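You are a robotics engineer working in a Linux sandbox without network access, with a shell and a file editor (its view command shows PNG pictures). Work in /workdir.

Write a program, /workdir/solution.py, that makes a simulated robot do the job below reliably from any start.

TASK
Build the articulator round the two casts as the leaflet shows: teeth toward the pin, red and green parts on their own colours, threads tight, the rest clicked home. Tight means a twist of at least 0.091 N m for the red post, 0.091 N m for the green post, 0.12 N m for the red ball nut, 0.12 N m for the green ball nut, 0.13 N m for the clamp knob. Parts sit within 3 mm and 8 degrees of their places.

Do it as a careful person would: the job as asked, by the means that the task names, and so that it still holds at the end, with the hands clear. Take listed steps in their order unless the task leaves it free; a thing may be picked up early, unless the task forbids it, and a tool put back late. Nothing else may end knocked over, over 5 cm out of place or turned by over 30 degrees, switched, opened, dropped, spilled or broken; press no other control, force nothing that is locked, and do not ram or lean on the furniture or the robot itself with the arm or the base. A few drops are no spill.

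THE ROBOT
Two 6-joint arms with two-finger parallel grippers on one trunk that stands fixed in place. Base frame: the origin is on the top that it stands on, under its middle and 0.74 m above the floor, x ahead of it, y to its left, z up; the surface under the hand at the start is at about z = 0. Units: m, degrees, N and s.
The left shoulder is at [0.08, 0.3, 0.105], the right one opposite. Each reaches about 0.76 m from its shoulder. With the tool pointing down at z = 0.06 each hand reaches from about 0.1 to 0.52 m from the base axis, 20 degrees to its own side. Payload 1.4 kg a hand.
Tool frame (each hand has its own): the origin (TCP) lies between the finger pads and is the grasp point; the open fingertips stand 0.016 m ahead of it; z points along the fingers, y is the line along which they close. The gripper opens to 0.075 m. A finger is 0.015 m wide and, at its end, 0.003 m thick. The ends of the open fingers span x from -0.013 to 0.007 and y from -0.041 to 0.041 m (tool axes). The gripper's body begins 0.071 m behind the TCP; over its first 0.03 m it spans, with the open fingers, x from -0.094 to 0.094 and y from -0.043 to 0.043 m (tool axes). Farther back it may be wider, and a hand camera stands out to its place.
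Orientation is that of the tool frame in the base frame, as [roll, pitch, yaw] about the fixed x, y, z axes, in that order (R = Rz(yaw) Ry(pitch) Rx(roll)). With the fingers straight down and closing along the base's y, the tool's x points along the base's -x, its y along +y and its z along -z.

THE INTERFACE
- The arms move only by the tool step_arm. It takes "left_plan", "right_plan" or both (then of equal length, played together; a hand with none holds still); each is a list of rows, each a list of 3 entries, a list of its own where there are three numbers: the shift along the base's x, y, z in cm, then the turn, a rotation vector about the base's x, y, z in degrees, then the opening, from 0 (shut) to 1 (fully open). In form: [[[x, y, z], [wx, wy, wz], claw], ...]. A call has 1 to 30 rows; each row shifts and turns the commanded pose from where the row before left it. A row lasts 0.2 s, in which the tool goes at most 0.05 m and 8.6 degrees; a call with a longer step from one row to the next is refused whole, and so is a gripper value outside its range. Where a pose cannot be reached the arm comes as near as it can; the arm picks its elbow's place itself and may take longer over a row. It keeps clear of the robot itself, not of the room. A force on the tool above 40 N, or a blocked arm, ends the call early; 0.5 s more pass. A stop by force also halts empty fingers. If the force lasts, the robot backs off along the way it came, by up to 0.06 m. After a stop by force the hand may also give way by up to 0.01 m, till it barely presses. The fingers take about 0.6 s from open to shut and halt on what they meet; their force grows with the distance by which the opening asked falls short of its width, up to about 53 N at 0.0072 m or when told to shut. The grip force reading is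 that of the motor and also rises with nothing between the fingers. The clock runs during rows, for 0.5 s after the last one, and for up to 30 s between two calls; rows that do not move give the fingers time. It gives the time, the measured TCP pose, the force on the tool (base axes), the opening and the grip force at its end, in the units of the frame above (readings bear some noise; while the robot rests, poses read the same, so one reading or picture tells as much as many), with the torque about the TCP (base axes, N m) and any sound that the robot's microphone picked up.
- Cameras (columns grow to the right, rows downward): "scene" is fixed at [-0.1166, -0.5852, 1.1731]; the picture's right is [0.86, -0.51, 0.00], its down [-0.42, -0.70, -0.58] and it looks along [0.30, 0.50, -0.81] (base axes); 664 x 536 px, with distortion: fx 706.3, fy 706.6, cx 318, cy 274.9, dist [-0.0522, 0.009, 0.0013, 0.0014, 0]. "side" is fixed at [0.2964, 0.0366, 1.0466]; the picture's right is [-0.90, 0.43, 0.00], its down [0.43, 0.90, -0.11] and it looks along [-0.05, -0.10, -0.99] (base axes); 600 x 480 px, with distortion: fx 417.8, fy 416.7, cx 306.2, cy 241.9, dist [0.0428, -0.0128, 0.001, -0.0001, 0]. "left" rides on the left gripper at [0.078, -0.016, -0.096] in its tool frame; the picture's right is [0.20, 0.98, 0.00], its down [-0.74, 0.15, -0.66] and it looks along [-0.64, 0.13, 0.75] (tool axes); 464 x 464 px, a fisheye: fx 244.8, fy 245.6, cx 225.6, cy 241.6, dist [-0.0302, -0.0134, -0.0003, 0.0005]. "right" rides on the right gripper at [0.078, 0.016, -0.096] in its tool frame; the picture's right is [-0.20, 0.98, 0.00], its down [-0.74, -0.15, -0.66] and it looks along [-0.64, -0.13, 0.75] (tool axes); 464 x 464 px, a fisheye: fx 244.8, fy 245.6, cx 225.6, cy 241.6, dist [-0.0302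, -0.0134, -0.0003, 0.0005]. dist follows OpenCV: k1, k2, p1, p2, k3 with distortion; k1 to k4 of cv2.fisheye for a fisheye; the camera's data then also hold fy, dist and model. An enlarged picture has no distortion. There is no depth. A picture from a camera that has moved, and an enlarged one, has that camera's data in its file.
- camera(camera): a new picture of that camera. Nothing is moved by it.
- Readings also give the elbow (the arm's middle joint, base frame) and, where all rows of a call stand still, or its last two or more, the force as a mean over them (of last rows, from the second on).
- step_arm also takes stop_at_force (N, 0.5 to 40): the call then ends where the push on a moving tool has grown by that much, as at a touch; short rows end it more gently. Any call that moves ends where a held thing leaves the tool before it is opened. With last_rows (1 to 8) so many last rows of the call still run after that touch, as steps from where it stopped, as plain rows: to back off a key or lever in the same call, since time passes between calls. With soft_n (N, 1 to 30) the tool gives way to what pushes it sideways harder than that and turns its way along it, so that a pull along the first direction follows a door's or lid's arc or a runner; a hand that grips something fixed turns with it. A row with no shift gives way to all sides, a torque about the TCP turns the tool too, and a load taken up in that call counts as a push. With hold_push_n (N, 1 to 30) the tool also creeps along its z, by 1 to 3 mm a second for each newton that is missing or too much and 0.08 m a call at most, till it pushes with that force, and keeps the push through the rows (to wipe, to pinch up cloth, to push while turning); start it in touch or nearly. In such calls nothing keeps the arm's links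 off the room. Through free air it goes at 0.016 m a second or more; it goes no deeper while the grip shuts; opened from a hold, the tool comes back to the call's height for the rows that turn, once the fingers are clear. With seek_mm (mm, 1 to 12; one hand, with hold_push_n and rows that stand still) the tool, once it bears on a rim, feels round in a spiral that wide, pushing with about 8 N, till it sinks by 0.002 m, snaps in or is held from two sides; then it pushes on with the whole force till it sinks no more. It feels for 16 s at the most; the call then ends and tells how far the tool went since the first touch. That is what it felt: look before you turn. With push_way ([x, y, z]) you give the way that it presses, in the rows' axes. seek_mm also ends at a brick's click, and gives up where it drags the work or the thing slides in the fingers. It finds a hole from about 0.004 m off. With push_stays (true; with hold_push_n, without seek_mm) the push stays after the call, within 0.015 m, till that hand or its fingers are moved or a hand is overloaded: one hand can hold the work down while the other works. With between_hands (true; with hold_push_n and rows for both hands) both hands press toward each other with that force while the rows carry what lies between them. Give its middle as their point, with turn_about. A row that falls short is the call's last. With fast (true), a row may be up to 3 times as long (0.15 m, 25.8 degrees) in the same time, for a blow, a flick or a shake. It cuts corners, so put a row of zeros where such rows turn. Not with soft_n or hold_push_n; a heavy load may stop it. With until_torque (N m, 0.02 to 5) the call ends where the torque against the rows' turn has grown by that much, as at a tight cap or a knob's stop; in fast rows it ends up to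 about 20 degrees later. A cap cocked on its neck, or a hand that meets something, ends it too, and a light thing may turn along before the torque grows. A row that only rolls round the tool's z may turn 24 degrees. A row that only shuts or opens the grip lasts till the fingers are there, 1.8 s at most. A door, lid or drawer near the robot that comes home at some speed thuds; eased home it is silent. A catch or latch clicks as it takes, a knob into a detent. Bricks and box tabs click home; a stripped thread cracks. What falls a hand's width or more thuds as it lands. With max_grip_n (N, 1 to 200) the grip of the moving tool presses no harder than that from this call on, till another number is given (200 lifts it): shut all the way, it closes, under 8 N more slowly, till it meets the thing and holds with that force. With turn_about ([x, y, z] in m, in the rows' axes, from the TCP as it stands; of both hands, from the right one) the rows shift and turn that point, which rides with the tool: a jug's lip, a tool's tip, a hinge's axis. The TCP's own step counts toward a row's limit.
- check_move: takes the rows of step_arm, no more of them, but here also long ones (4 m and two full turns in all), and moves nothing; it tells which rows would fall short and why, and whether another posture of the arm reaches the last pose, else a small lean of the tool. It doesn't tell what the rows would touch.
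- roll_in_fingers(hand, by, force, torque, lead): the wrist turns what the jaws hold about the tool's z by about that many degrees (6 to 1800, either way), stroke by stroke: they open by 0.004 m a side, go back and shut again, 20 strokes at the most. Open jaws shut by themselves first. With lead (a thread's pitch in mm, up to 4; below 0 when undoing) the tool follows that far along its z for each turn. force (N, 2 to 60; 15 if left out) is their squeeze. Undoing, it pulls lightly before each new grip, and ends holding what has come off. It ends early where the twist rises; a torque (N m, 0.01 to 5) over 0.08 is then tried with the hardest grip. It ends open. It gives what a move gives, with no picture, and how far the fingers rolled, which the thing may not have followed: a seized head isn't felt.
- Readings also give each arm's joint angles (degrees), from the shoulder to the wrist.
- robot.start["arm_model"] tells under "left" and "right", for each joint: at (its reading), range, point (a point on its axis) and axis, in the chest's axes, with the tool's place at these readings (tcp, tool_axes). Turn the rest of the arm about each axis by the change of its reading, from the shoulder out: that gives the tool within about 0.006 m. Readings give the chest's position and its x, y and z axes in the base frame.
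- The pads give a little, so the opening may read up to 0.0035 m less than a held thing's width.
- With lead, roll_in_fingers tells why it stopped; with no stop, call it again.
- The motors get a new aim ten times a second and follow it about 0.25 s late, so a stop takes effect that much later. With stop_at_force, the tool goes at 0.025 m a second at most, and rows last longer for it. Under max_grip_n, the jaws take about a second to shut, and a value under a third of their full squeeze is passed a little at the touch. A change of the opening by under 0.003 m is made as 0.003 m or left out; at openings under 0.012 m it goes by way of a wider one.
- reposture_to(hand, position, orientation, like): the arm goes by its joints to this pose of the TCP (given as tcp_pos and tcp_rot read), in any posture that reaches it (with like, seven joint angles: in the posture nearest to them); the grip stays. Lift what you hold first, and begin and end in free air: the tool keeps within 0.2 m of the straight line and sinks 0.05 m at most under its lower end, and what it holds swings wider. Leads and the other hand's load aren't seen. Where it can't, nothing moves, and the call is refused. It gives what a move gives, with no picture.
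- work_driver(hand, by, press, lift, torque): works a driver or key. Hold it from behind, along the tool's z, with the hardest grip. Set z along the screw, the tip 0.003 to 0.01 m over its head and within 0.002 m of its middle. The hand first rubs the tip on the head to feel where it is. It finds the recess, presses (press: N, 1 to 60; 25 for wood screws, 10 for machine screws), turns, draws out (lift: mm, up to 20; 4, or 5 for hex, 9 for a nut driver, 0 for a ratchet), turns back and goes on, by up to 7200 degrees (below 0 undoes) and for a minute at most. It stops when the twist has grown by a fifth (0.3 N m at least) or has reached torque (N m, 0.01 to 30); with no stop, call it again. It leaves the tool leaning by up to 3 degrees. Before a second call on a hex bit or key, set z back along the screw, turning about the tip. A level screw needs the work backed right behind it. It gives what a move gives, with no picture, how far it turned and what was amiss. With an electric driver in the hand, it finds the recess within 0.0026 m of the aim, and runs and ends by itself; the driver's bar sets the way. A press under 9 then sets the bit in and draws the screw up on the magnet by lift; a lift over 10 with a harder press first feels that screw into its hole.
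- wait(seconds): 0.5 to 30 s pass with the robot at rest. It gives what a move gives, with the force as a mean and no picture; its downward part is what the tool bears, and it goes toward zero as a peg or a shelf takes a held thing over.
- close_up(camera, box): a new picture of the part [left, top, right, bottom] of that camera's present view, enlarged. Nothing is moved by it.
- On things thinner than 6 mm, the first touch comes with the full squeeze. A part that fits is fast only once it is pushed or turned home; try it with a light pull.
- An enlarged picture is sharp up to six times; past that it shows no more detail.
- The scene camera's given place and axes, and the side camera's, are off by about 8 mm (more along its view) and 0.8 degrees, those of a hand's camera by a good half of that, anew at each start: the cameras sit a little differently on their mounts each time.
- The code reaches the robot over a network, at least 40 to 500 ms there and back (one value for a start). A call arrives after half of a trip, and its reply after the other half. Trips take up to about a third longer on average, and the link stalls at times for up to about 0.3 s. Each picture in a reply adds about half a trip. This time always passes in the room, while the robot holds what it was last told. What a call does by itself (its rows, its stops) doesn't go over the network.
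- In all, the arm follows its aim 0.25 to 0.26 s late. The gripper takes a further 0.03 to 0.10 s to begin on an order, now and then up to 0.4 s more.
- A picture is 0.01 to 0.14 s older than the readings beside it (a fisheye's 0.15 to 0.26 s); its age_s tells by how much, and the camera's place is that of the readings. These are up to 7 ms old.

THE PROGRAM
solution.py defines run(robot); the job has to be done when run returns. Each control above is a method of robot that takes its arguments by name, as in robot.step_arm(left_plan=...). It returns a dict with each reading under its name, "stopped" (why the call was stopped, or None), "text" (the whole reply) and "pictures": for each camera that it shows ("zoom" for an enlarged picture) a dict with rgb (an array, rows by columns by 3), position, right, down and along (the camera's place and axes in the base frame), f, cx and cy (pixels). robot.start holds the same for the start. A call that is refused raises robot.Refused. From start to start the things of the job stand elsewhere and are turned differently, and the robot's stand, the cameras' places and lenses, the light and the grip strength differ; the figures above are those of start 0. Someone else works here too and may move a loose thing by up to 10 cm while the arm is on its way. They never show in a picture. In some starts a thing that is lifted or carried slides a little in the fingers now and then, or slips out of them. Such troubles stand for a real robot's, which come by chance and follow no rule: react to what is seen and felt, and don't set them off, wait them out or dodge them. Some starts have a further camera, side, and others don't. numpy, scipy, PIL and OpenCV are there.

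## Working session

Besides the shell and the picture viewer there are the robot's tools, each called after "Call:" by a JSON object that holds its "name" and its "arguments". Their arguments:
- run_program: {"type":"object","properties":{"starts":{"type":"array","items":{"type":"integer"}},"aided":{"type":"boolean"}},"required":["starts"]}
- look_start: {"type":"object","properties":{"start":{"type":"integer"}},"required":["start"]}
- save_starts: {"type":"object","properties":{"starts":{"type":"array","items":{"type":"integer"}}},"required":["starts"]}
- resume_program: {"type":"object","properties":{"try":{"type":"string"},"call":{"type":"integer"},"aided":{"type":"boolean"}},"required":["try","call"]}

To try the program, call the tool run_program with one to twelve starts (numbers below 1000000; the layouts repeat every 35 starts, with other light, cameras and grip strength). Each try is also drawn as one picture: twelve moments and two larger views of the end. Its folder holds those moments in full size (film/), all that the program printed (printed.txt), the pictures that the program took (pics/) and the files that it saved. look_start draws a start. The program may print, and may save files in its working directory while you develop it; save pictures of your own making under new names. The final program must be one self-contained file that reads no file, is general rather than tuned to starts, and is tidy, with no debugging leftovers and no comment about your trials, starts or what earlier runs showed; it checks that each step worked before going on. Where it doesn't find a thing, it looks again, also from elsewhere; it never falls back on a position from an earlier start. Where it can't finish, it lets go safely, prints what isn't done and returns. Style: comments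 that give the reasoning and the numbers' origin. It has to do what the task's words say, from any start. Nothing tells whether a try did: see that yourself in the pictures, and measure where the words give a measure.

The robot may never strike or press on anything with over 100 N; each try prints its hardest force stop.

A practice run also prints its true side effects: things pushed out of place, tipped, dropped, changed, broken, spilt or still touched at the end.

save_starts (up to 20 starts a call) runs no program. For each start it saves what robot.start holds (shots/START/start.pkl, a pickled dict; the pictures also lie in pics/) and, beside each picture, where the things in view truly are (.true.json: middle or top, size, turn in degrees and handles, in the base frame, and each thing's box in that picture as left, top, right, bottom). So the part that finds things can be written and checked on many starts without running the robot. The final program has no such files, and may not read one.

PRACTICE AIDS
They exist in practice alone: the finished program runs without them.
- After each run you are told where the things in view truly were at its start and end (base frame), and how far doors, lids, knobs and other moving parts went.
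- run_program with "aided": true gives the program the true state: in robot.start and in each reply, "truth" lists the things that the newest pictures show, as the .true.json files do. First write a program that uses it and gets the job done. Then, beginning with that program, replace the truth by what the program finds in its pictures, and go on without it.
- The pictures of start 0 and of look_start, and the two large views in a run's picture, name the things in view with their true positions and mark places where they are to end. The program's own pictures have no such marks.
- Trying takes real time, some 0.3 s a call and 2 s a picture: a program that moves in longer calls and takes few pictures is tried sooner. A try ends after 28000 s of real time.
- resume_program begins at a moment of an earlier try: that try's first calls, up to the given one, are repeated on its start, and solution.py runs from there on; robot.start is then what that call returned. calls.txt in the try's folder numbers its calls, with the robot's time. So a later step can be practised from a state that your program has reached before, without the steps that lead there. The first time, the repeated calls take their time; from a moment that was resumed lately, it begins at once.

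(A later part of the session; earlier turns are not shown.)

```bash
cd /workdir; cat src/00_head.py src/10_geom.py src/20_kin.py src/22_hand.py
```

```text
"""Builds the dental articulator of the leaflet with two soft arms."""
import itertools
import math
from collections import namedtuple

import cv2
import numpy as np
from scipy import ndimage
from scipy.spatial import ConvexHull
from scipy.spatial.distance import cdist
from scipy.spatial.transform import Rotation

MM = 0.001
DEG = math.pi / 180
X, Y, Z = np.eye(3)


class Setback(Exception):
    """A step did not work out, and is to be tried again from a new look."""


# ======================================================================================
# Poses. A pose is a 4 x 4 matrix; lengths are metres and angles radians.
# ======================================================================================

def unit(v):
    v = np.asarray(v, float)
    return v / np.maximum(np.linalg.norm(v, axis=-1, keepdims=True), 1e-12)


def rot(vector):
    """Rotation matrix of a rotation vector, or a stack of them."""
    vector = np.array(vector, float)
    if vector.ndim == 1:
        return cv2.Rodrigues(vector)[0]
    return Rotation.from_rotvec(vector.reshape(-1, 3)).as_matrix().reshape(vector.shape + (3,))


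def rotvec(matrix):
    return Rotation.from_matrix(matrix[:3, :3]).as_rotvec()


def pose(place=(0, 0, 0), rotation=np.eye(3)):
    T = np.zeros(np.broadcast_shapes(np.shape(place)[:-1], np.shape(rotation)[:-2]) + (4, 4))
    T[..., :3, :3], T[..., :3, 3], T[..., 3, 3] = rotation, place, 1
    return T


def inv(T):
    return pose(-T[:3, :3].T @ T[:3, 3], T[:3, :3].T)


def apply(T, points):
    """The points as placed by T; a stack of poses gives a stack of point lists."""
    return np.asarray(points, float) @ np.swapaxes(T[..., :3, :3], -1, -2) + (
        T[:3, 3] if T.ndim == 2 else T[..., None, :3, 3])


def shifted(T, shift):
    return pose(T[..., :3, 3] + shift, T[..., :3, :3])


def nudged(T, step):
    """T shifted by step[:3] and turned about its own origin by step[3:], both in outer axes."""
    return pose(T[:3, 3] + step[:3], rot(step[3:]) @ T[:3, :3])


def difference(A, B):
    """The step that nudges B onto A."""
    return np.r_[A[:3, 3] - B[:3, 3], rotvec(A[:3, :3] @ B[:3, :3].T)]


def angle_between(a, b):
    return math.atan2(np.linalg.norm(np.cross(a, b)), np.dot(a, b))


def swing(a, b):
    """The smallest rotation that takes direction a to direction b."""
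    axis = np.cross(a, b)
    if np.linalg.norm(axis) < 1e-9:
        axis = np.cross(a, X if abs(a[0]) < 0.9 else Y)
    return rot(unit(axis) * angle_between(a, b))


def yaw_of(T):
    return math.atan2(T[1, 0], T[0, 0])


def wrapped(angle):
    return (angle + math.pi) % (2 * math.pi) - math.pi


# ======================================================================================
# Arm geometry, worked out from the joint axes in robot.start["arm_model"]. The left arm is the
# mirror image of the right one, so its joints 1, 5 and 6 are counted the other way round here.
# ======================================================================================

SIDES = ("left", "right")
ARM_BASE = {"left": np.array([0.06, 0.3, 0.105]), "right": np.array([0.06, -0.3, 0.105])}
SHOULDER_OUT, UPPER_ARM, FOREARM, WRIST = 0.02, 0.264, 0.25224, 0.074
FOREARM_KINK = 13.76 * DEG
TCP_FROM_WRIST = np.array([0.044, 0.0, 0.1663])        # the fingers stand beside the roll axis
JOINT_LOW = np.array([-148, -88, 2, -88, -88, -118]) * DEG
JOINT_HIGH = np.array([148, 118, 175, 88, 88, 118]) * DEG
TOOL_DOWN = np.diag([-1.0, 1.0, -1.0])


def link_frames(side, q):
    """Poses of the upper arm, forearm, wrist link, wrist centre and tool, also for a stack of q."""
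    q1, q2, q3, q4, q5, q6 = np.moveaxis(q, -1, 0)[..., None]
    turn = rot(Z * q1)
    place = ARM_BASE[side] + SHOULDER_OUT * turn[..., 0]
    frames = []
    for lean, length in ((q2, UPPER_ARM), (q2 + q3 - FOREARM_KINK, FOREARM), (q2 + q3 + q4, WRIST)):
        axes = turn @ rot(Y * lean)
        frames.append(pose(place, axes))
        place = place + axes[..., 2] * length
    axes = axes @ rot(X * q5)
    frames.append(pose(place, axes))
    axes = axes @ rot(Z * q6)
    return frames + [pose(place + axes @ TCP_FROM_WRIST, axes)]


def forward(side, q):
    return link_frames(side, q)[-1]


def jacobian(side, q):
    """Shift and turn of the TCP for a turn of each joint."""
    upper, fore, wrist, centre, tool = link_frames(side, q)
    points = np.array([ARM_BASE[side]] + [T[:3, 3] for T in (upper, fore, wrist, centre, centre)])
    axes = np.array([Z, upper[:3, 1], upper[:3, 1], upper[:3, 1], centre[:3, 0], centre[:3, 2]])
    return np.vstack([np.cross(axes, tool[:3, 3] - points).T, axes.T])


def inverse(side, T):
    """Joint angles (elbow up) for one tool pose or a stack of them; NaN beyond the arm's length."""
    R = T[..., :3, :3]
    w = T[..., :3, 3] - R @ TCP_FROM_WRIST - ARM_BASE[side]
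    q1 = np.arctan2(w[..., 1], w[..., 0])
    c, s = np.cos(q1)[..., None], np.sin(q1)[..., None]
    out, across = c * R[..., 0, :] + s * R[..., 1, :], c * R[..., 1, :] - s * R[..., 0, :]
    lean = np.arctan2(out[..., 2], R[..., 2, 2]) % (2 * math.pi)
    r = np.hypot(w[..., 0], w[..., 1]) - SHOULDER_OUT - WRIST * np.sin(lean)
    h = w[..., 2] - WRIST * np.cos(lean)
    with np.errstate(invalid="ignore"):
        bend = np.arccos((r * r + h * h - UPPER_ARM ** 2 - FOREARM ** 2) / (2 * UPPER_ARM * FOREARM))
    q2 = np.arctan2(r, h) - np.arctan2(FOREARM * np.sin(bend), UPPER_ARM + FOREARM * np.cos(bend))
    q3 = bend + FOREARM_KINK
    return np.stack([q1, q2, q3, lean - q2 - q3, -np.arcsin(np.clip(across[..., 2], -1, 1)),
                     np.arctan2(across[..., 0], across[..., 1])], -1)


def joint_room(q):
    """How far the tightest joint is from its end; negative for a pose out of reach."""
    return np.nan_to_num(np.minimum(q - JOINT_LOW, JOINT_HIGH - q).min(-1), nan=-1.0)


def inverse_leaning(side, T):
    """As inverse(), but the tool leans outward where the wrist cannot bend so far, as happens high up."""
    for _ in range(5):
        q = inverse(side, T)
        excess = np.nan_to_num(np.maximum(q[..., 3:4] - 82 * DEG, 0), nan=10 * DEG)
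        axis = np.cross(unit((T[..., :3, 3] - ARM_BASE[side]) * (1, 1, 0)), Z)
        T = pose(T[..., :3, 3], rot(axis * 0.7 * excess) @ T[..., :3, :3])
    return inverse(side, T)


def weight_torques(q):
    """What the arm's weight asks of joints 2 to 4 (N m). The masses (1.4, 1.0 and 1.45 kg) are guesses
    from the links' sizes; only their ratios matter."""
    upper, fore, hand = np.sin([q[1], q[1] + q[2] - FOREARM_KINK, q[1] + q[2] + q[3]])
    fourth = 1.45 * 0.09 * hand
    third = fourth + (0.13 + 1.45 * FOREARM) * fore
    return 9.81 * np.array([third + (1.4 * 0.13 + 2.45 * UPPER_ARM) * upper, third, fourth])



# The robot's bulk, as spheres (x, y, z, radius), measured in the fixed cameras' pictures. The big ones
# have a few millimetres to spare, since a degree of error moves them more than it does the fingertips.

# Sections of a finger in mm: tool z, its inner and outer face from the gripping plane, and its heel in x.
FINGER_SECTIONS = np.array([(16, 0, 2.75, -4.5), (2.5, 0, 5.15, -16.8), (-11.3, 0.85, 7.65, -29.3),
                            (-39, 2.5, 19.2, -54.6), (-53, 3.4, 25, -95)])
FINGER_FRONT = 6.5
TIP = np.array([0.001, 0.0, 0.016])                     # the middle between the fingertips, in tool axes


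def blade_spheres():
    spheres = []
    for z in (14.6, 12, 8.5, 4, -2, -9, -17, -26, -36, -47):
        inner, outer, heel = (np.interp(-z, -FINGER_SECTIONS[:, 0], FINGER_SECTIONS[:, k]) for k in (1, 2, 3))
        radius = (outer - inner) / 2
        spheres += [(x, inner + radius, z, radius) for x in np.linspace(heel + radius, FINGER_FRONT - radius, 4)]
    return np.array(spheres + [(x, 14, -60, 14) for x in (-83, -63, -43, -23, -3)]) * MM


BLADE_SPHERES = blade_spheres()
PALM_SPHERES = np.array([(x, y, -78, 16) for x in (-83, -63, -43, -23, -3) for y in (-34, -11, 11, 34)]
                        + [(-44, 0, z, 34) for z in (-105, -130, -166)]) * MM


def placed(T, spheres):
    centres = apply(T, spheres[..., :3])
    return np.concatenate([centres, np.broadcast_to(spheres[..., 3:], centres.shape[:-1] + (1,))], -1)


def gap_between(spheres, others):
    """The least gap from each of a stack of sphere lists to one other list."""
    flat = spheres.reshape(-1, 4)
    gaps = (cdist(flat[:, :3], others[:, :3]) - others[:, 3]).min(1) - flat[:, 3]
    return gaps.reshape(spheres.shape[:-1]).min(-1)


def finger_spheres(opening):
    """Both blades in tool axes, for one opening or a stack of them."""
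    blade = BLADE_SPHERES + np.multiply.outer(opening, (0, 0.5, 0, 0))[..., None, :]
    return np.concatenate([blade, blade * (1, -1, 1, 1)], -2)


def hand_spheres(side):
    """The palm and the camera in tool axes."""
    way = 1 if side == "right" else -1
    camera = np.array([(85, 16 * way, -105, 23)] + [(x, x / 6 * way, x * 0.3 - 131, 11) for x in (0, 20, 40, 60)]) * MM
    return np.vstack([PALM_SPHERES, camera])


LINK_SPHERES = [np.linspace((0, 0, 0, 0.04), (0, 0, UPPER_ARM, 0.047), 7),
                np.linspace((-0.058, 0, 0.014, 0.045), (0, 0, FOREARM, 0.04), 7),
                np.array([(0, 0, 0.037, 0.04), (-0.03, 0, WRIST, 0.042), (-0.058, 0, WRIST, 0.042)])]


def link_spheres(side, q):
    """Upper arm, forearm and wrist link, with the motor that stands out from it, in base axes."""
    return np.concatenate([placed(T, spheres) for T, spheres in zip(link_frames(side, q), LINK_SPHERES)], -2)


# The mast between the arms, and the arms' feet with their plates.
STAND_SPHERES = np.array([(-0.33 * z, 0, z, 0.05 if z < 0.1 else 0.03) for z in np.arange(0.02, 0.9, 0.03)]
                         + [(0.06, y, z, 0.05) for y in (-0.3, 0.3) for z in (0.02, 0.06, 0.1)])
PLATE_SPHERES = np.array([(x, y + d, 0, 0.022) for x in (0.035, 0.06, 0.085) for y in (-0.3, 0.3)
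                          for d in np.linspace(-0.085, 0.085, 7)])
```

```bash
cd /workdir; cat src/30_shape.py src/32_parts.py src/36_belief.py src/38_kit.py
```

```text
# ======================================================================================
# Shapes: edges to look for in pictures, and convex pieces that hide things and collide.
# ======================================================================================

# Colour classes. NONE stands for whatever lies behind a part, ANY for a surface of no fixed look.
NONE, ANY, BLUE, RED, GREEN, ORANGE, YELLOW, WOOD, BLACK, WHITE, STEEL = range(11)
# Hue, its half width (degrees) and the least saturation of the painted classes, from close-ups.
PAINTS = {BLUE: (213, 24, 0.17), RED: (358, 16, 0.30), GREEN: (138, 32, 0.25),
          ORANGE: (19, 11, 0.33), YELLOW: (46, 12, 0.28), WOOD: (30, 14, 0.17)}
EDGE_STEP = 1.0                                         # mm between two samples of an edge


def mirrored(half):
    """A whole outline, anticlockwise, from its right half listed front to back."""
    return list(half) + [(-x, y) for x, y in reversed(half)]


def octagon(half_x, half_y, cut):
    return mirrored([(half_x - cut, -half_y), (half_x, cut - half_y), (half_x, half_y - cut),
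                     (half_x - cut, half_y)])


def circle(radius, count):
    angles = np.arange(count) * 2 * math.pi / count
    return radius * np.c_[np.cos(angles), np.sin(angles)]


def at_height(outline, z):
    return np.c_[np.asarray(outline, float), np.full(len(outline), z)]


class Shape:
    """Built in millimetres by the methods below, then turned to metres by finish()."""

    def __init__(self):
        self.points, self.tangents = [], []
        self.cones, self.balls = [], []                 # their outlines depend on the viewpoint
        self.corners, self.colours = [], []             # one entry for each convex piece

    def piece(self, corners, colour):
        self.corners.append(np.asarray(corners, float))
        self.colours.append(colour)

    def edge(self, a, b):
        length = np.linalg.norm(b - a)
        count = max(1, round(length / EDGE_STEP))
        self.points.append(a + np.outer((np.arange(count) + 0.5) / count, b - a))
        self.tangents.append(np.tile((b - a) / length, (count, 1)))

    def loop(self, corners):
        for a, b in zip(corners, np.roll(corners, -1, 0)):
            self.edge(a, b)

    def ring(self, radius, z, at=(0, 0)):
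        around = circle(1, max(12, round(2 * math.pi * radius / EDGE_STEP)))
        self.points.append(at_height(around * radius + at, z))
        self.tangents.append(at_height(around[:, ::-1] * (-1, 1), 0))

    def slab(self, outline, low, high, colour, convex=None, top=None):
        """An upright prism. convex lists corner numbers that cut a hollow outline into convex
        pieces; top is the outline of the upper face where the walls lean."""
        under, over = at_height(outline, low), at_height(outline if top is None else top, high)
        self.loop(under)
        self.loop(over)
        for a, b in zip(under, over):
            self.edge(a, b)
        for numbers in convex or [list(range(len(outline)))]:
            self.piece(np.r_[under[numbers], over[numbers]], colour)

    def lathe(self, profile, colour, at=(0, 0)):
        """A convex solid of revolution through the (radius, z) points of profile."""
        for radius, z in profile:
            self.ring(radius, z, at)
        self.cones += [(*at, *a, *b) for a, b in zip(profile, profile[1:])]
        sides = 20 if max(radius for radius, _ in profile) > 5 else 10
        self.piece(np.vstack([at_height(circle(radius, sides) + at, z) for radius, z in profile]), colour)

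    def peg(self, radius, low, high, at=(0, 0), colour=STEEL, chamfer=1.0):
        self.lathe([(radius, low), (radius, high - chamfer), (radius - chamfer, high)], colour, at)

    def ball(self, radius, z, colour):
        self.balls.append((0, 0, z, radius))
        self.piece(np.vstack([at_height(circle(radius * math.cos(a), 12), z + radius * math.sin(a))
                              for a in np.radians([-75, -45, -15, 15, 45, 75])]), colour)

    def spot(self, radius, z, at=(0, 0), colour=ANY):
        """A painted disc or the mouth of a hole in a level face."""
        self.ring(radius, z, at)
        self.piece(np.vstack([at_height(circle(radius, 12) + at, z + d) for d in (-0.05, 0.05)]), colour)

    def finish(self):
        self.points = np.vstack(self.points) * MM
        self.tangents = np.vstack(self.tangents)
        self.cones = np.reshape(self.cones, (-1, 6)) * MM
        self.balls = np.reshape(self.balls, (-1, 4)) * MM
        self.corners = [corners * MM for corners in self.corners]
        self.colours = np.array(self.colours)
        planes = []
        for corners in self.corners:
            faces = ConvexHull(corners).equations
            planes.append(faces[np.unique(faces.round(5) + 0.0, axis=0, return_index=True)[1]])
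        self.planes = np.vstack(planes).astype(np.float32)
        self.first_plane = np.cumsum([0] + [len(p) for p in planes[:-1]])
        everything = np.vstack(self.corners)
        self.hull = everything[ConvexHull(everything).vertices]
        self.low, self.high = everything.min(0), everything.max(0)
        self.middle = (self.low + self.high) / 2
        self.radius = np.linalg.norm(self.hull - self.middle, axis=1).max()
        edges = self.outline(X)[0]
        edges = edges[np.unique((edges / (8 * MM)).round(), axis=0, return_index=True)[1]]
        self.spheres = np.c_[edges, np.full(len(edges), 2 * MM)]   # stand for it while it is carried
        return self

    def middle_of(self, colour):
        corners = np.vstack([corners for corners, own in zip(self.corners, self.colours) if own == colour])
        return (corners.min(0) + corners.max(0)) / 2

    def outline(self, eye):
        """Points and directions of all edges, with the limbs of round pieces as seen from eye."""
        points, tangents = [self.points], [self.tangents]
        for x, y, r0, z0, r1, z1 in self.cones:
            slope = (r1 - r0) / (z1 - z0)
            cosine = (r0 + slope * (eye[2] - z0)) / max(math.hypot(eye[0] - x, eye[1] - y), 1e-9)
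            count = round(abs(z1 - z0) / (EDGE_STEP * MM))
            if abs(cosine) < 1 and count > 1:
                for sign in (-1, 1):
                    angle = math.atan2(eye[1] - y, eye[0] - x) + sign * math.acos(cosine)
                    c, s = math.cos(angle), math.sin(angle)
                    a, b = np.array([[x + r0 * c, y + r0 * s, z0], [x + r1 * c, y + r1 * s, z1]])
                    points.append(a + np.outer((np.arange(count) + 0.5) / count, b - a))
                    tangents.append(np.tile(unit(b - a), (count, 1)))
        for *centre, radius in self.balls:
            sight = eye - centre
            sine = radius / np.linalg.norm(sight)
            axes, around = swing(Z, unit(sight)), circle(1, 36)
            points.append(centre + radius * at_height(around * math.sqrt(1 - sine ** 2), sine) @ axes.T)
            tangents.append(at_height(around[:, ::-1] * (-1, 1), 0) @ axes.T)
        return np.vstack(points), np.vstack(tangents)

    def cast(self, eye, rays):
        """For each ray eye + t * ray, the t at which it first meets the shape (or inf), and the piece."""
        closing = self.planes[:, :3] @ rays.T.astype(np.float32)
        closing[closing == 0] = 1e-12
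        t = -(self.planes[:, :3] @ eye + self.planes[:, 3]).astype(np.float32)[:, None] / closing
        enter = np.maximum.reduceat(np.where(closing < 0, t, -np.inf), self.first_plane)
        leave = np.minimum.reduceat(np.where(closing > 0, t, np.inf), self.first_plane)
        enter[(enter >= leave) | (enter < 0)] = np.inf
        return enter.min(0), enter.argmin(0)

    def distance(self, points):
        """Signed distance of points from the shape; it errs on the near side beyond corners."""
        heights = self.planes[:, :3] @ points.T.astype(np.float32) + self.planes[:, 3:]
        return np.maximum.reduceat(heights, self.first_plane).min(0)


# The parts, measured in enlarged pictures by fitting these very shapes to their edges. Each has z up as
# it sits in the articulator, its origin in its lowest face, x toward green and y toward the hinge.

T_SHAPE = [[0, 1, 2, 7, 8, 9], [2, 3, 4, 5, 6, 7]]      # the two convex pieces of a frame's outline
CAST_OUTLINE = mirrored([(10, -27), (23.3, -17.3), (29.7, -3.3), (29.7, 21), (23.2, 27)])


def lower_frame():
    s = Shape()
    s.slab(mirrored([(16, -80), (36, -30), (36, 28), (64, 40), (64, 70)]), 3.4, 15.5, BLUE, convex=T_SHAPE)
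    for x, colour in ((-1, RED), (1, GREEN)):
        s.spot(11.5, 15.5, (50 * x, 56), colour)
        s.peg(3, 15.5, 27, (50 * x, 56))
        s.peg(2.5, 15.5, 23, (21 * x, 0))
    s.peg(4, 15.5, 21.7, (0, -64), chamfer=1.5)
    return s.finish()


def post(colour):
    s = Shape()
    s.lathe([(8, 0), (8, 61.4), (7.4, 62)], colour)
    s.peg(3, 62, 79)
    s.spot(3.3, 0)
    return s.finish()


def cross_bar():
    s = Shape()
    s.slab(octagon(62, 9.9, 4.9), 0, 7.8, STEEL)
    for x in (-50, 50):
        s.spot(3.5, 7.8, (x, 0))
    return s.finish()


def ball_nut(colour):
    s = Shape()
    s.lathe([(8.85, 0), (8.85, 11), (7.7, 12)], colour)
    s.ball(6, 18.2, STEEL)
    s.spot(3.1, 0)
    return s.finish()


def black_plate():
    s = Shape()
    s.slab(octagon(29, 25, 8), 0, 7.9, BLACK)
    s.slab(octagon(10, 14, 2.8), 7.9, 13, BLACK, top=octagon(8.8, 12.8, 2.8))
    for x in (-21, 21):
        s.spot(3.1, 7.9, (x, 0))
    return s.finish()


def pin_table():
    s = Shape()
    s.lathe([(14, 1.8), (14, 9.3), (13.4, 9.9)], WHITE)
    s.piece(np.vstack([at_height(circle(11, 12), z) for z in (0, 1.8)]), ANY)
    s.spot(4.5, 0)
    return s.finish()


def horseshoe(s, colour, foot, shoulder, crown):
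    """Gum and teeth. Only the foot of the gum is a crisp edge."""
    gum = ([(0, -25), (13.5, -21.5), (23, -11), (28.7, 5), (28.7, 23)],
           [(0, -5.5), (3, -5.5), (6, -5.5), (13, 7), (17, 24.5)])
    teeth = ([(0, -20), (11, -17), (19, -8), (24, 4), (25, 16)], [(0, -16), (8, -13), (14, -6), (18, 5), (19, 17)])
    for side in (-1, 1):
        for k in range(4):
            s.piece(np.vstack([at_height(np.multiply(line[k:k + 2], (side, 1)), z)
                               for lines, z in ((gum, foot), (gum, shoulder), (teeth, crown)) for line in lines]), colour)
    return at_height(mirrored(gum[0] + gum[1][::-1])[:-1], foot)


def lower_cast():
    s = Shape()
    s.slab(CAST_OUTLINE, 0, 10.5, WHITE)
    s.loop(np.delete(horseshoe(s, YELLOW, 10.5, 19, 32.5), 9, 0))
    return s.finish()


def upper_cast():
    s = Shape()
    s.slab(CAST_OUTLINE, 22.8, 36.7, WHITE)
    s.slab(octagon(9.8, 14.2, 2.5), 36.7, 42, WHITE, top=octagon(8.8, 13.1, 2.5))
    horseshoe(s, BLUE, 22.8, 13, 0)
    return s.finish()


def orange_plate():
    s = Shape()
    s.slab(octagon(29, 25, 7.9), 0, 7.9, ORANGE)
    s.peg(3, 7.9, 30)
    s.peg(2.5, 7.9, 15, (0, -17))
    return s.finish()


def upper_frame():
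    s = Shape()
    s.slab(mirrored([(11, -75), (20, -26), (20, 28), (64, 42), (64, 70)]), 0, 12.9, BLUE, convex=T_SHAPE)
    for x in (-50, 50):
        s.peg(4, 12.9, 18.8, (x, 56), chamfer=1.5)
    s.peg(2.5, 12.9, 19.8, (0, 46))
    for radius, y in ((3.5, 0), (3, -17), (4.4, -64)):
        s.spot(radius, 12.9, (0, y))
    return s.finish()


def guide_pin():
    s = Shape()
    s.lathe([(1, 0), (3, 4), (3, 89.2)], STEEL)
    s.lathe([(6.9, 89.2), (6.9, 103)], YELLOW)
    return s.finish()


def clamp_knob():
    s = Shape()
    s.lathe([(12.8, 0.8), (12.8, 12.3), (11.5, 14)], BLACK)
    s.spot(3.1, 0)
    return s.finish()


def support_pin():
    s = Shape()
    s.lathe([(6, 0), (6, 32)], STEEL)
    s.lathe([(6.5, 32), (6.5, 37.2), (3.9, 40.2)], BLACK)
    s.spot(3.3, 0)
    return s.finish()


def joint_cap():
    s = Shape()
    s.lathe([(11, 0), (11, 8.2), (8.5, 10.8)], YELLOW)
    s.spot(4.6, 0)
    return s.finish()


def rack():
    """The loose board that the posts and the guide pin stand in; the red post is at its origin."""
    s = Shape()
    s.slab(np.add(octagon(101.8, 44, 4), (84.3, -24.4)), 0, 10, WOOD)
    s.slab(np.add(octagon(11, 11, 3), (168, 0)), 10, 40.5, WOOD)
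    s.lathe([(2.2, 10), (2.2, 18)], WOOD, (126, 0))
    return s.finish()


def finger(way):
    """In tool axes, with its gripping face at y = 0 and its back toward way times y."""
    s = Shape()
    sections = [np.array([[FINGER_FRONT, inner, z], [FINGER_FRONT, outer, z], [heel, outer, z], [heel, inner, z]])
                * (1, way, 1) for z, inner, outer, heel in FINGER_SECTIONS]
    s.loop(sections[0])
    for a, b in zip(sections, sections[1:]):
        s.piece(np.r_[a, b], BLACK)
        for k in (0, 1) if b is sections[-1] else (0, 1, 3):
            s.edge(a[k], b[k])
    return s.finish()


# ======================================================================================
# What is believed about the arms, the cameras and the parts: one extended Kalman filter. The
# readings are off by degrees, so every picture of a part also calibrates the arm that took it.
# A twist is (speed at the base origin, turn), so that a point p moves by speed + turn x p.
# ======================================================================================

def skew(v):
    return np.array([[0, -v[2], v[1]], [v[2], 0, -v[0]], [-v[1], v[0], 0]])


def twist_from_step(T):
    """Turns a step of pose T, as nudged() takes it, into a twist."""
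    matrix = np.eye(6)
    matrix[:3, 3:] = skew(T[:3, 3])
    return matrix


class Node:
    """A pose within its parent's."""

    def __init__(self, value, parent=None):
        self.value, self.parent = value, parent

    @property
    def T(self):
        return self.value if self.parent is None else self.parent.T @ self.value

    def changed(self, value, step):
        return nudged(value, step)

    def twists(self):
        """The twist that each of its own unknowns gives it."""
        outer = np.eye(3) if self.parent is None else self.parent.T[:3, :3]
        return twist_from_step(self.T) @ np.kron(np.eye(2), outer)


class Body(Node):
    def __init__(self, shape, value, parent=None):
        super().__init__(value, parent)
        self.shape = shape


class Wrist(Node):
    """The true tool pose of an arm. Its unknowns are six joint offsets, six amounts of play, and
    how far joints 2 to 4 sag under the arm's weight (radians per N m)."""

    # The offsets are the task's "2 to 6 degrees"; play and sag were measured against a fixed part.
    PLAY = np.array([0.16, 0.1, 0.12, 0.1, 0.1, 0.16]) * DEG
    SPREAD = np.r_[np.array([1.2, 1.2, 1.5, 2.0, 1.5, 3.0]) * DEG, PLAY, np.array([0.1, 0.25, 0.4]) * DEG]
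    USUAL_TORQUES = (7.0, 4.7, 0.0)                     # over the middle of the bench

    def __init__(self, side, reading):
        super().__init__(np.r_[np.zeros(12), np.array([0.05, 0.3, 0.3]) * DEG])
        self.side, self.reading = side, reading
        self.cache = None, None, None

    def error(self, reading):
        """True joint angles less the read ones."""
        error = self.value[:6] + self.value[6:12]
        error[1:4] += self.value[12:] * (weight_torques(reading) - self.USUAL_TORQUES)
        return error

    @property
    def q(self):
        return self.reading + self.error(self.reading)

    @property
    def T(self):
        if self.cache[0] is not self.value or self.cache[1] is not self.reading:
            self.cache = self.value, self.reading, forward(self.side, self.q)
        return self.cache[2]

    def changed(self, value, step):
        return value + step

    def twists(self):
        joints = twist_from_step(self.T) @ jacobian(self.side, self.q)
        return np.c_[joints, joints, joints[:, 1:4] * (weight_torques(self.reading) - self.USUAL_TORQUES)]


class Belief:
    """Evidence is first proposed, which moves the nodes, and then either accepted or rejected."""

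    def __init__(self):
        self.slots, self.covariance = {}, np.zeros((0, 0))
        self.before = self.step = self.after = None

    def add(self, node, spread):
        """Takes a node in, or forgets all that was known of it; spread are standard deviations."""
        if node not in self.slots:
            count = len(self.covariance)
            self.slots[node] = slice(count, count + len(spread))
            self.covariance = np.pad(self.covariance, (0, len(spread)))
        self.covariance[self.slots[node]] = self.covariance[:, self.slots[node]] = 0
        self.loosen(node, spread)

    def loosen(self, node, spread):
        spread = np.asarray(spread, float)
        self.covariance[self.slots[node], self.slots[node]] += np.diag(spread ** 2) if spread.ndim == 1 else spread

    def twists(self, node):
        """The twist that each unknown gives a node."""
        matrix = np.zeros((6, len(self.covariance)))
        while node is not None:
            if node in self.slots:
                matrix[:, self.slots[node]] = node.twists()
            node = node.parent
        return matrix

    def doubt(self, node, against=None, point=None):
        """Covariance of the shift (at point) and turn of a node as seen from another."""
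        rows = np.linalg.inv(twist_from_step(node.T if point is None else pose(point))) @ (
            self.twists(node) - self.twists(against))
        return rows @ self.covariance @ rows.T

    def hand_over(self, node, parent):
        """Gives a node another parent, leaving it where it is."""
        relative, T = self.twists(node) - self.twists(parent), node.T
        node.parent, node.value = parent, T if parent is None else inv(parent.T) @ T
        change = np.eye(len(self.covariance))
        change[self.slots[node]] = np.linalg.solve(node.twists(), relative)
        self.covariance = change @ self.covariance @ change.T

    def move_arm(self, wrist, reading):
        """A joint that has turned by a degree or so has taken up its play anew."""
        kept = np.exp(-np.abs(reading - wrist.reading) / (1.0 * DEG) - 0.03)
        scale = np.ones(len(self.covariance))
        scale[self.slots[wrist]][6:12] = kept
        self.covariance *= np.outer(scale, scale)
        drift = 0.15 * DEG * np.sqrt(np.abs(reading - wrist.reading))   # for all that this model leaves out
        self.loosen(wrist, np.r_[drift, wrist.PLAY * np.sqrt(1 - kept ** 2), np.zeros(3)])
        wrist.value, wrist.reading = wrist.value * scale[self.slots[wrist]], reading

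    def propose(self, evidence):
        """One Gauss-Newton step. Each item of evidence holds the rows that make a measured quantity
        of the unknowns, its information matrix, and that matrix times what the quantity lacks."""
        count = len(self.covariance)
        if self.before is None:
            self.before, self.step = {node: node.value for node in self.slots}, np.zeros(count)
        information, pull = np.zeros((count, count)), np.zeros(count)
        for rows, weight, lack in evidence:
            information += rows.T @ weight @ rows
            pull += rows.T @ lack
        used = np.flatnonzero(information.any(0))
        information, reach = information[np.ix_(used, used)], self.covariance[:, used]
        gain = reach @ np.linalg.inv(np.eye(len(used)) + information @ reach[used])
        self.step = gain @ (pull[used] + information @ self.step[used])
        self.after = gain @ information, reach
        for node, slot in self.slots.items():
            if self.step[slot].any() or node.value is not self.before[node]:
                node.value = node.changed(self.before[node], self.step[slot])

    def surprise(self):
        """By how many standard deviations the proposal moves the unknown that it moves most."""
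        return np.abs(self.step / np.sqrt(np.diag(self.covariance) + 1e-14)).max()

    def accept(self):
        covariance = self.covariance - self.after[0] @ self.after[1].T
        self.covariance, self.before = (covariance + covariance.T) / 2, None

    def reject(self):
        for node, value in (self.before or {}).items():
            node.value = value
        self.before = None

    def state(self, node, point, direction, lack, spread, against=None):
        """Accepts as known that a point of a node lies farther along a direction by lack."""
        row = np.r_[direction, np.cross(point, direction)] @ (self.twists(node) - self.twists(against))
        self.propose([(row[None], np.array([[spread ** -2.0]]), np.array([lack * spread ** -2.0]))])
        self.accept()



# ======================================================================================
# The kit: where each part belongs, how it may lie about, and where it can be held.
# ======================================================================================

ROUND = 24                                              # a round part is tried in so many spins


def leaning(degrees):
    """Which way is up, in the axes of a part that has fallen over by an angle about its x."""
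    return rot(X * degrees * DEG) @ Z


Grips = namedtuple("Grips", "pose width price")


def grips_at(sites, is_round):
    """The tool poses, in a part's axes, that hold it at the sites: from every side round the line of
    closing and to several depths. Deep holds at the first site are the cheapest."""
    grips = []
    for number, (point, line, width, (least, most)) in enumerate(sites):
        for angle, flip in itertools.product(np.arange(-180, 180, 7.5), (0,) if is_round else (0, 180)):
            axes = swing(Y, line) @ rot(Y * angle * DEG) @ TOOL_DOWN @ rot(Z * flip * DEG)
            for depth in np.linspace(least, most, 1 + min(5, round((most - least) / 1.3))):
                grips.append((pose(np.multiply(point, MM) + axes @ (Z * depth * MM - TIP), axes), width * MM,
                              0.3 * number + math.exp((least - depth) / 3)))
    return Grips(*map(np.array, zip(*grips))) if grips else None


class Part(Body):
    """Lengths are given in millimetres.

    seat: its place in the lower frame, and the part that carries it.
    spins: how many turns about z leave it the same.
    rests: which way may be up when it lies about, the usual ways first; rare ones follow after None.
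    grips: the point between the pads, the line of closing, the width, and the range of how far the
        fingertips may pass that point.
    travel: how far it goes down from first meeting a peg to its seat; thread: how much of that is screwed.
    layings: the ways, besides the first of rests, that it may be set down for a new grip.
    loose: it neither screws nor clicks, but is held by later parts.
    """

    def __init__(self, name, shape, colour, seat, on=None, spins=1, rests=(0,), grips=(), travel=0, thread=0,
                 layings=(), loose=False):
        super().__init__(shape, None)
        self.name, self.colour, self.on, self.spins, self.loose = name, colour, on, spins, loose
        self.seat, self.stages, self.thread = pose(np.multiply(seat, MM)), np.ravel(travel) * MM, thread * MM
        self.travel = self.stages[0]
        self.usual = list(rests).index(None) if None in rests else len(rests)
        self.rests = [leaning(rest) if np.isscalar(rest) else rest for rest in rests if rest is not None]
        self.layings = [(self.rests[0], 0.0)] + [(leaning(angle), 1.0) for angle in layings]
        self.grips = grips_at(grips, spins == ROUND)
        self.small = shape.radius < 0.025 or spins == ROUND   # such a one often lies on top of another
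        self.score, self.home, self.clicked = 0.0, False, False
        self.penalty = 0.0                              # added to the price of holds that have failed

    def resting(self, up, yaws):
        """Its poses with that way up and its middle over the origin, one for each of the yaws."""
        rotation = swing(up, Z) if up[2] > -0.999 else rot(X * math.pi)
        place = -rotation @ self.shape.middle
        place[2] = -(self.shape.hull @ up).min()
        return pose(rotation=rot(np.outer(yaws, Z))) @ pose(place, rotation)


def kit():
    """The parts in the order of the leaflet."""
    disc = (0, 38, None, 180, 90, 142)
    frame = Part("lower frame", lower_frame(), BLUE, (0, 0, 0))
    posts = [Part(name + " post", post(colour), colour, (x, 56, 16), frame, ROUND, (0, None, 90),
                  [((0, 0, 50), Y, 16, (4, 17))], travel=11, thread=4, layings=(90,))
             for name, colour, x in (("red", RED, -50), ("green", GREEN, 50))]
    bar = Part("cross bar", cross_bar(), STEEL, (0, 56, 78), frame, 2, (0, None, 90),
               [((x, 0, 3.9), Y, 19.8, (0, 3)) for x in (0, -25, 25)], travel=17, loose=True)
    nuts = [Part(name + " ball nut", ball_nut(colour), colour, (x, 56, 86), on, ROUND, (90, 108, 0),
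                 [((0, 0, 6.5), Y, 17.7, (1.5, 8))], travel=9, thread=6)
            for name, colour, x, on in (("red", RED, -50, posts[0]), ("green", GREEN, 50, posts[1]))]
    plate_grips = [((0, 0, 4), X, 58, (0, 12)), ((0, 0, 4), Y, 50, (0, 12))]
    black = Part("black plate", black_plate(), BLACK, (0, 0, 16), frame, 2, (0, None, 180, 90), plate_grips, travel=7)
    table = Part("pin table", pin_table(), WHITE, (0, -64, 16), frame, ROUND, disc,
                 [((0, 0, 5.5), Y, 28, (1.5, 8))], travel=6, layings=(90, 97))
    lower = Part("lower cast", lower_cast(), YELLOW, (0, 0, 24), black, 1, (0, None, 180, -90),
                 [((0, 5, 5.2), X, 59.4, (1.5, 12)), ((0, 0, 5.2), Y, 54, (1.5, 12))], travel=5)
    upper = Part("upper cast", upper_cast(), WHITE, (0, 0, 56.5), lower, 1, (0, None, 180, -90),
                 [((0, 5, 30), X, 59.4, (3, 12)), ((0, 0, 30), Y, 54, (3, 12))], travel=5)
    orange = Part("orange plate", orange_plate(), ORANGE, (0, 0, 93.5), upper, 1, (0, None, 139, -139, 90),
                  plate_grips, travel=5)
    top = Part("upper frame", upper_frame(), BLUE, (0, 0, 101.5), orange, 1, (0, None, 180, -90),
               [((0, 15, 6.5), X, 40, (1.5, 12))], travel=(22, 9))
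    pin = Part("guide pin", guide_pin(), YELLOW, (0, -64, 26), top, ROUND, (0, None, -87),
               [((0, 0, 96), Y, 13.8, (3, 8))], travel=(89, 60, 30))
    knob = Part("clamp knob", clamp_knob(), BLACK, (0, 0, 114.5), orange, ROUND, disc,
                [((0, 0, 6.5), Y, 25.6, (1.5, 8))], travel=9, thread=4, layings=(90, 97))
    support = Part("support pin", support_pin(), BLACK, (0, 46, 114.5), top, ROUND, (90, None, 0),
                   [((0, 0, 22), Y, 12, (1.5, 12))], travel=7)
    caps = [Part("joint cap", joint_cap(), YELLOW, (x, 56, 114.5), top, ROUND, (0, 38, 180, None, 90, 142),
                 [((0, 0, 4.5), Y, 22, (0, 8))], travel=6, layings=(90, 97)) for x in (-50, 50)]
    return [frame, *posts, bar, *nuts, black, table, lower, upper, orange, top, pin, knob, support, *caps]
```

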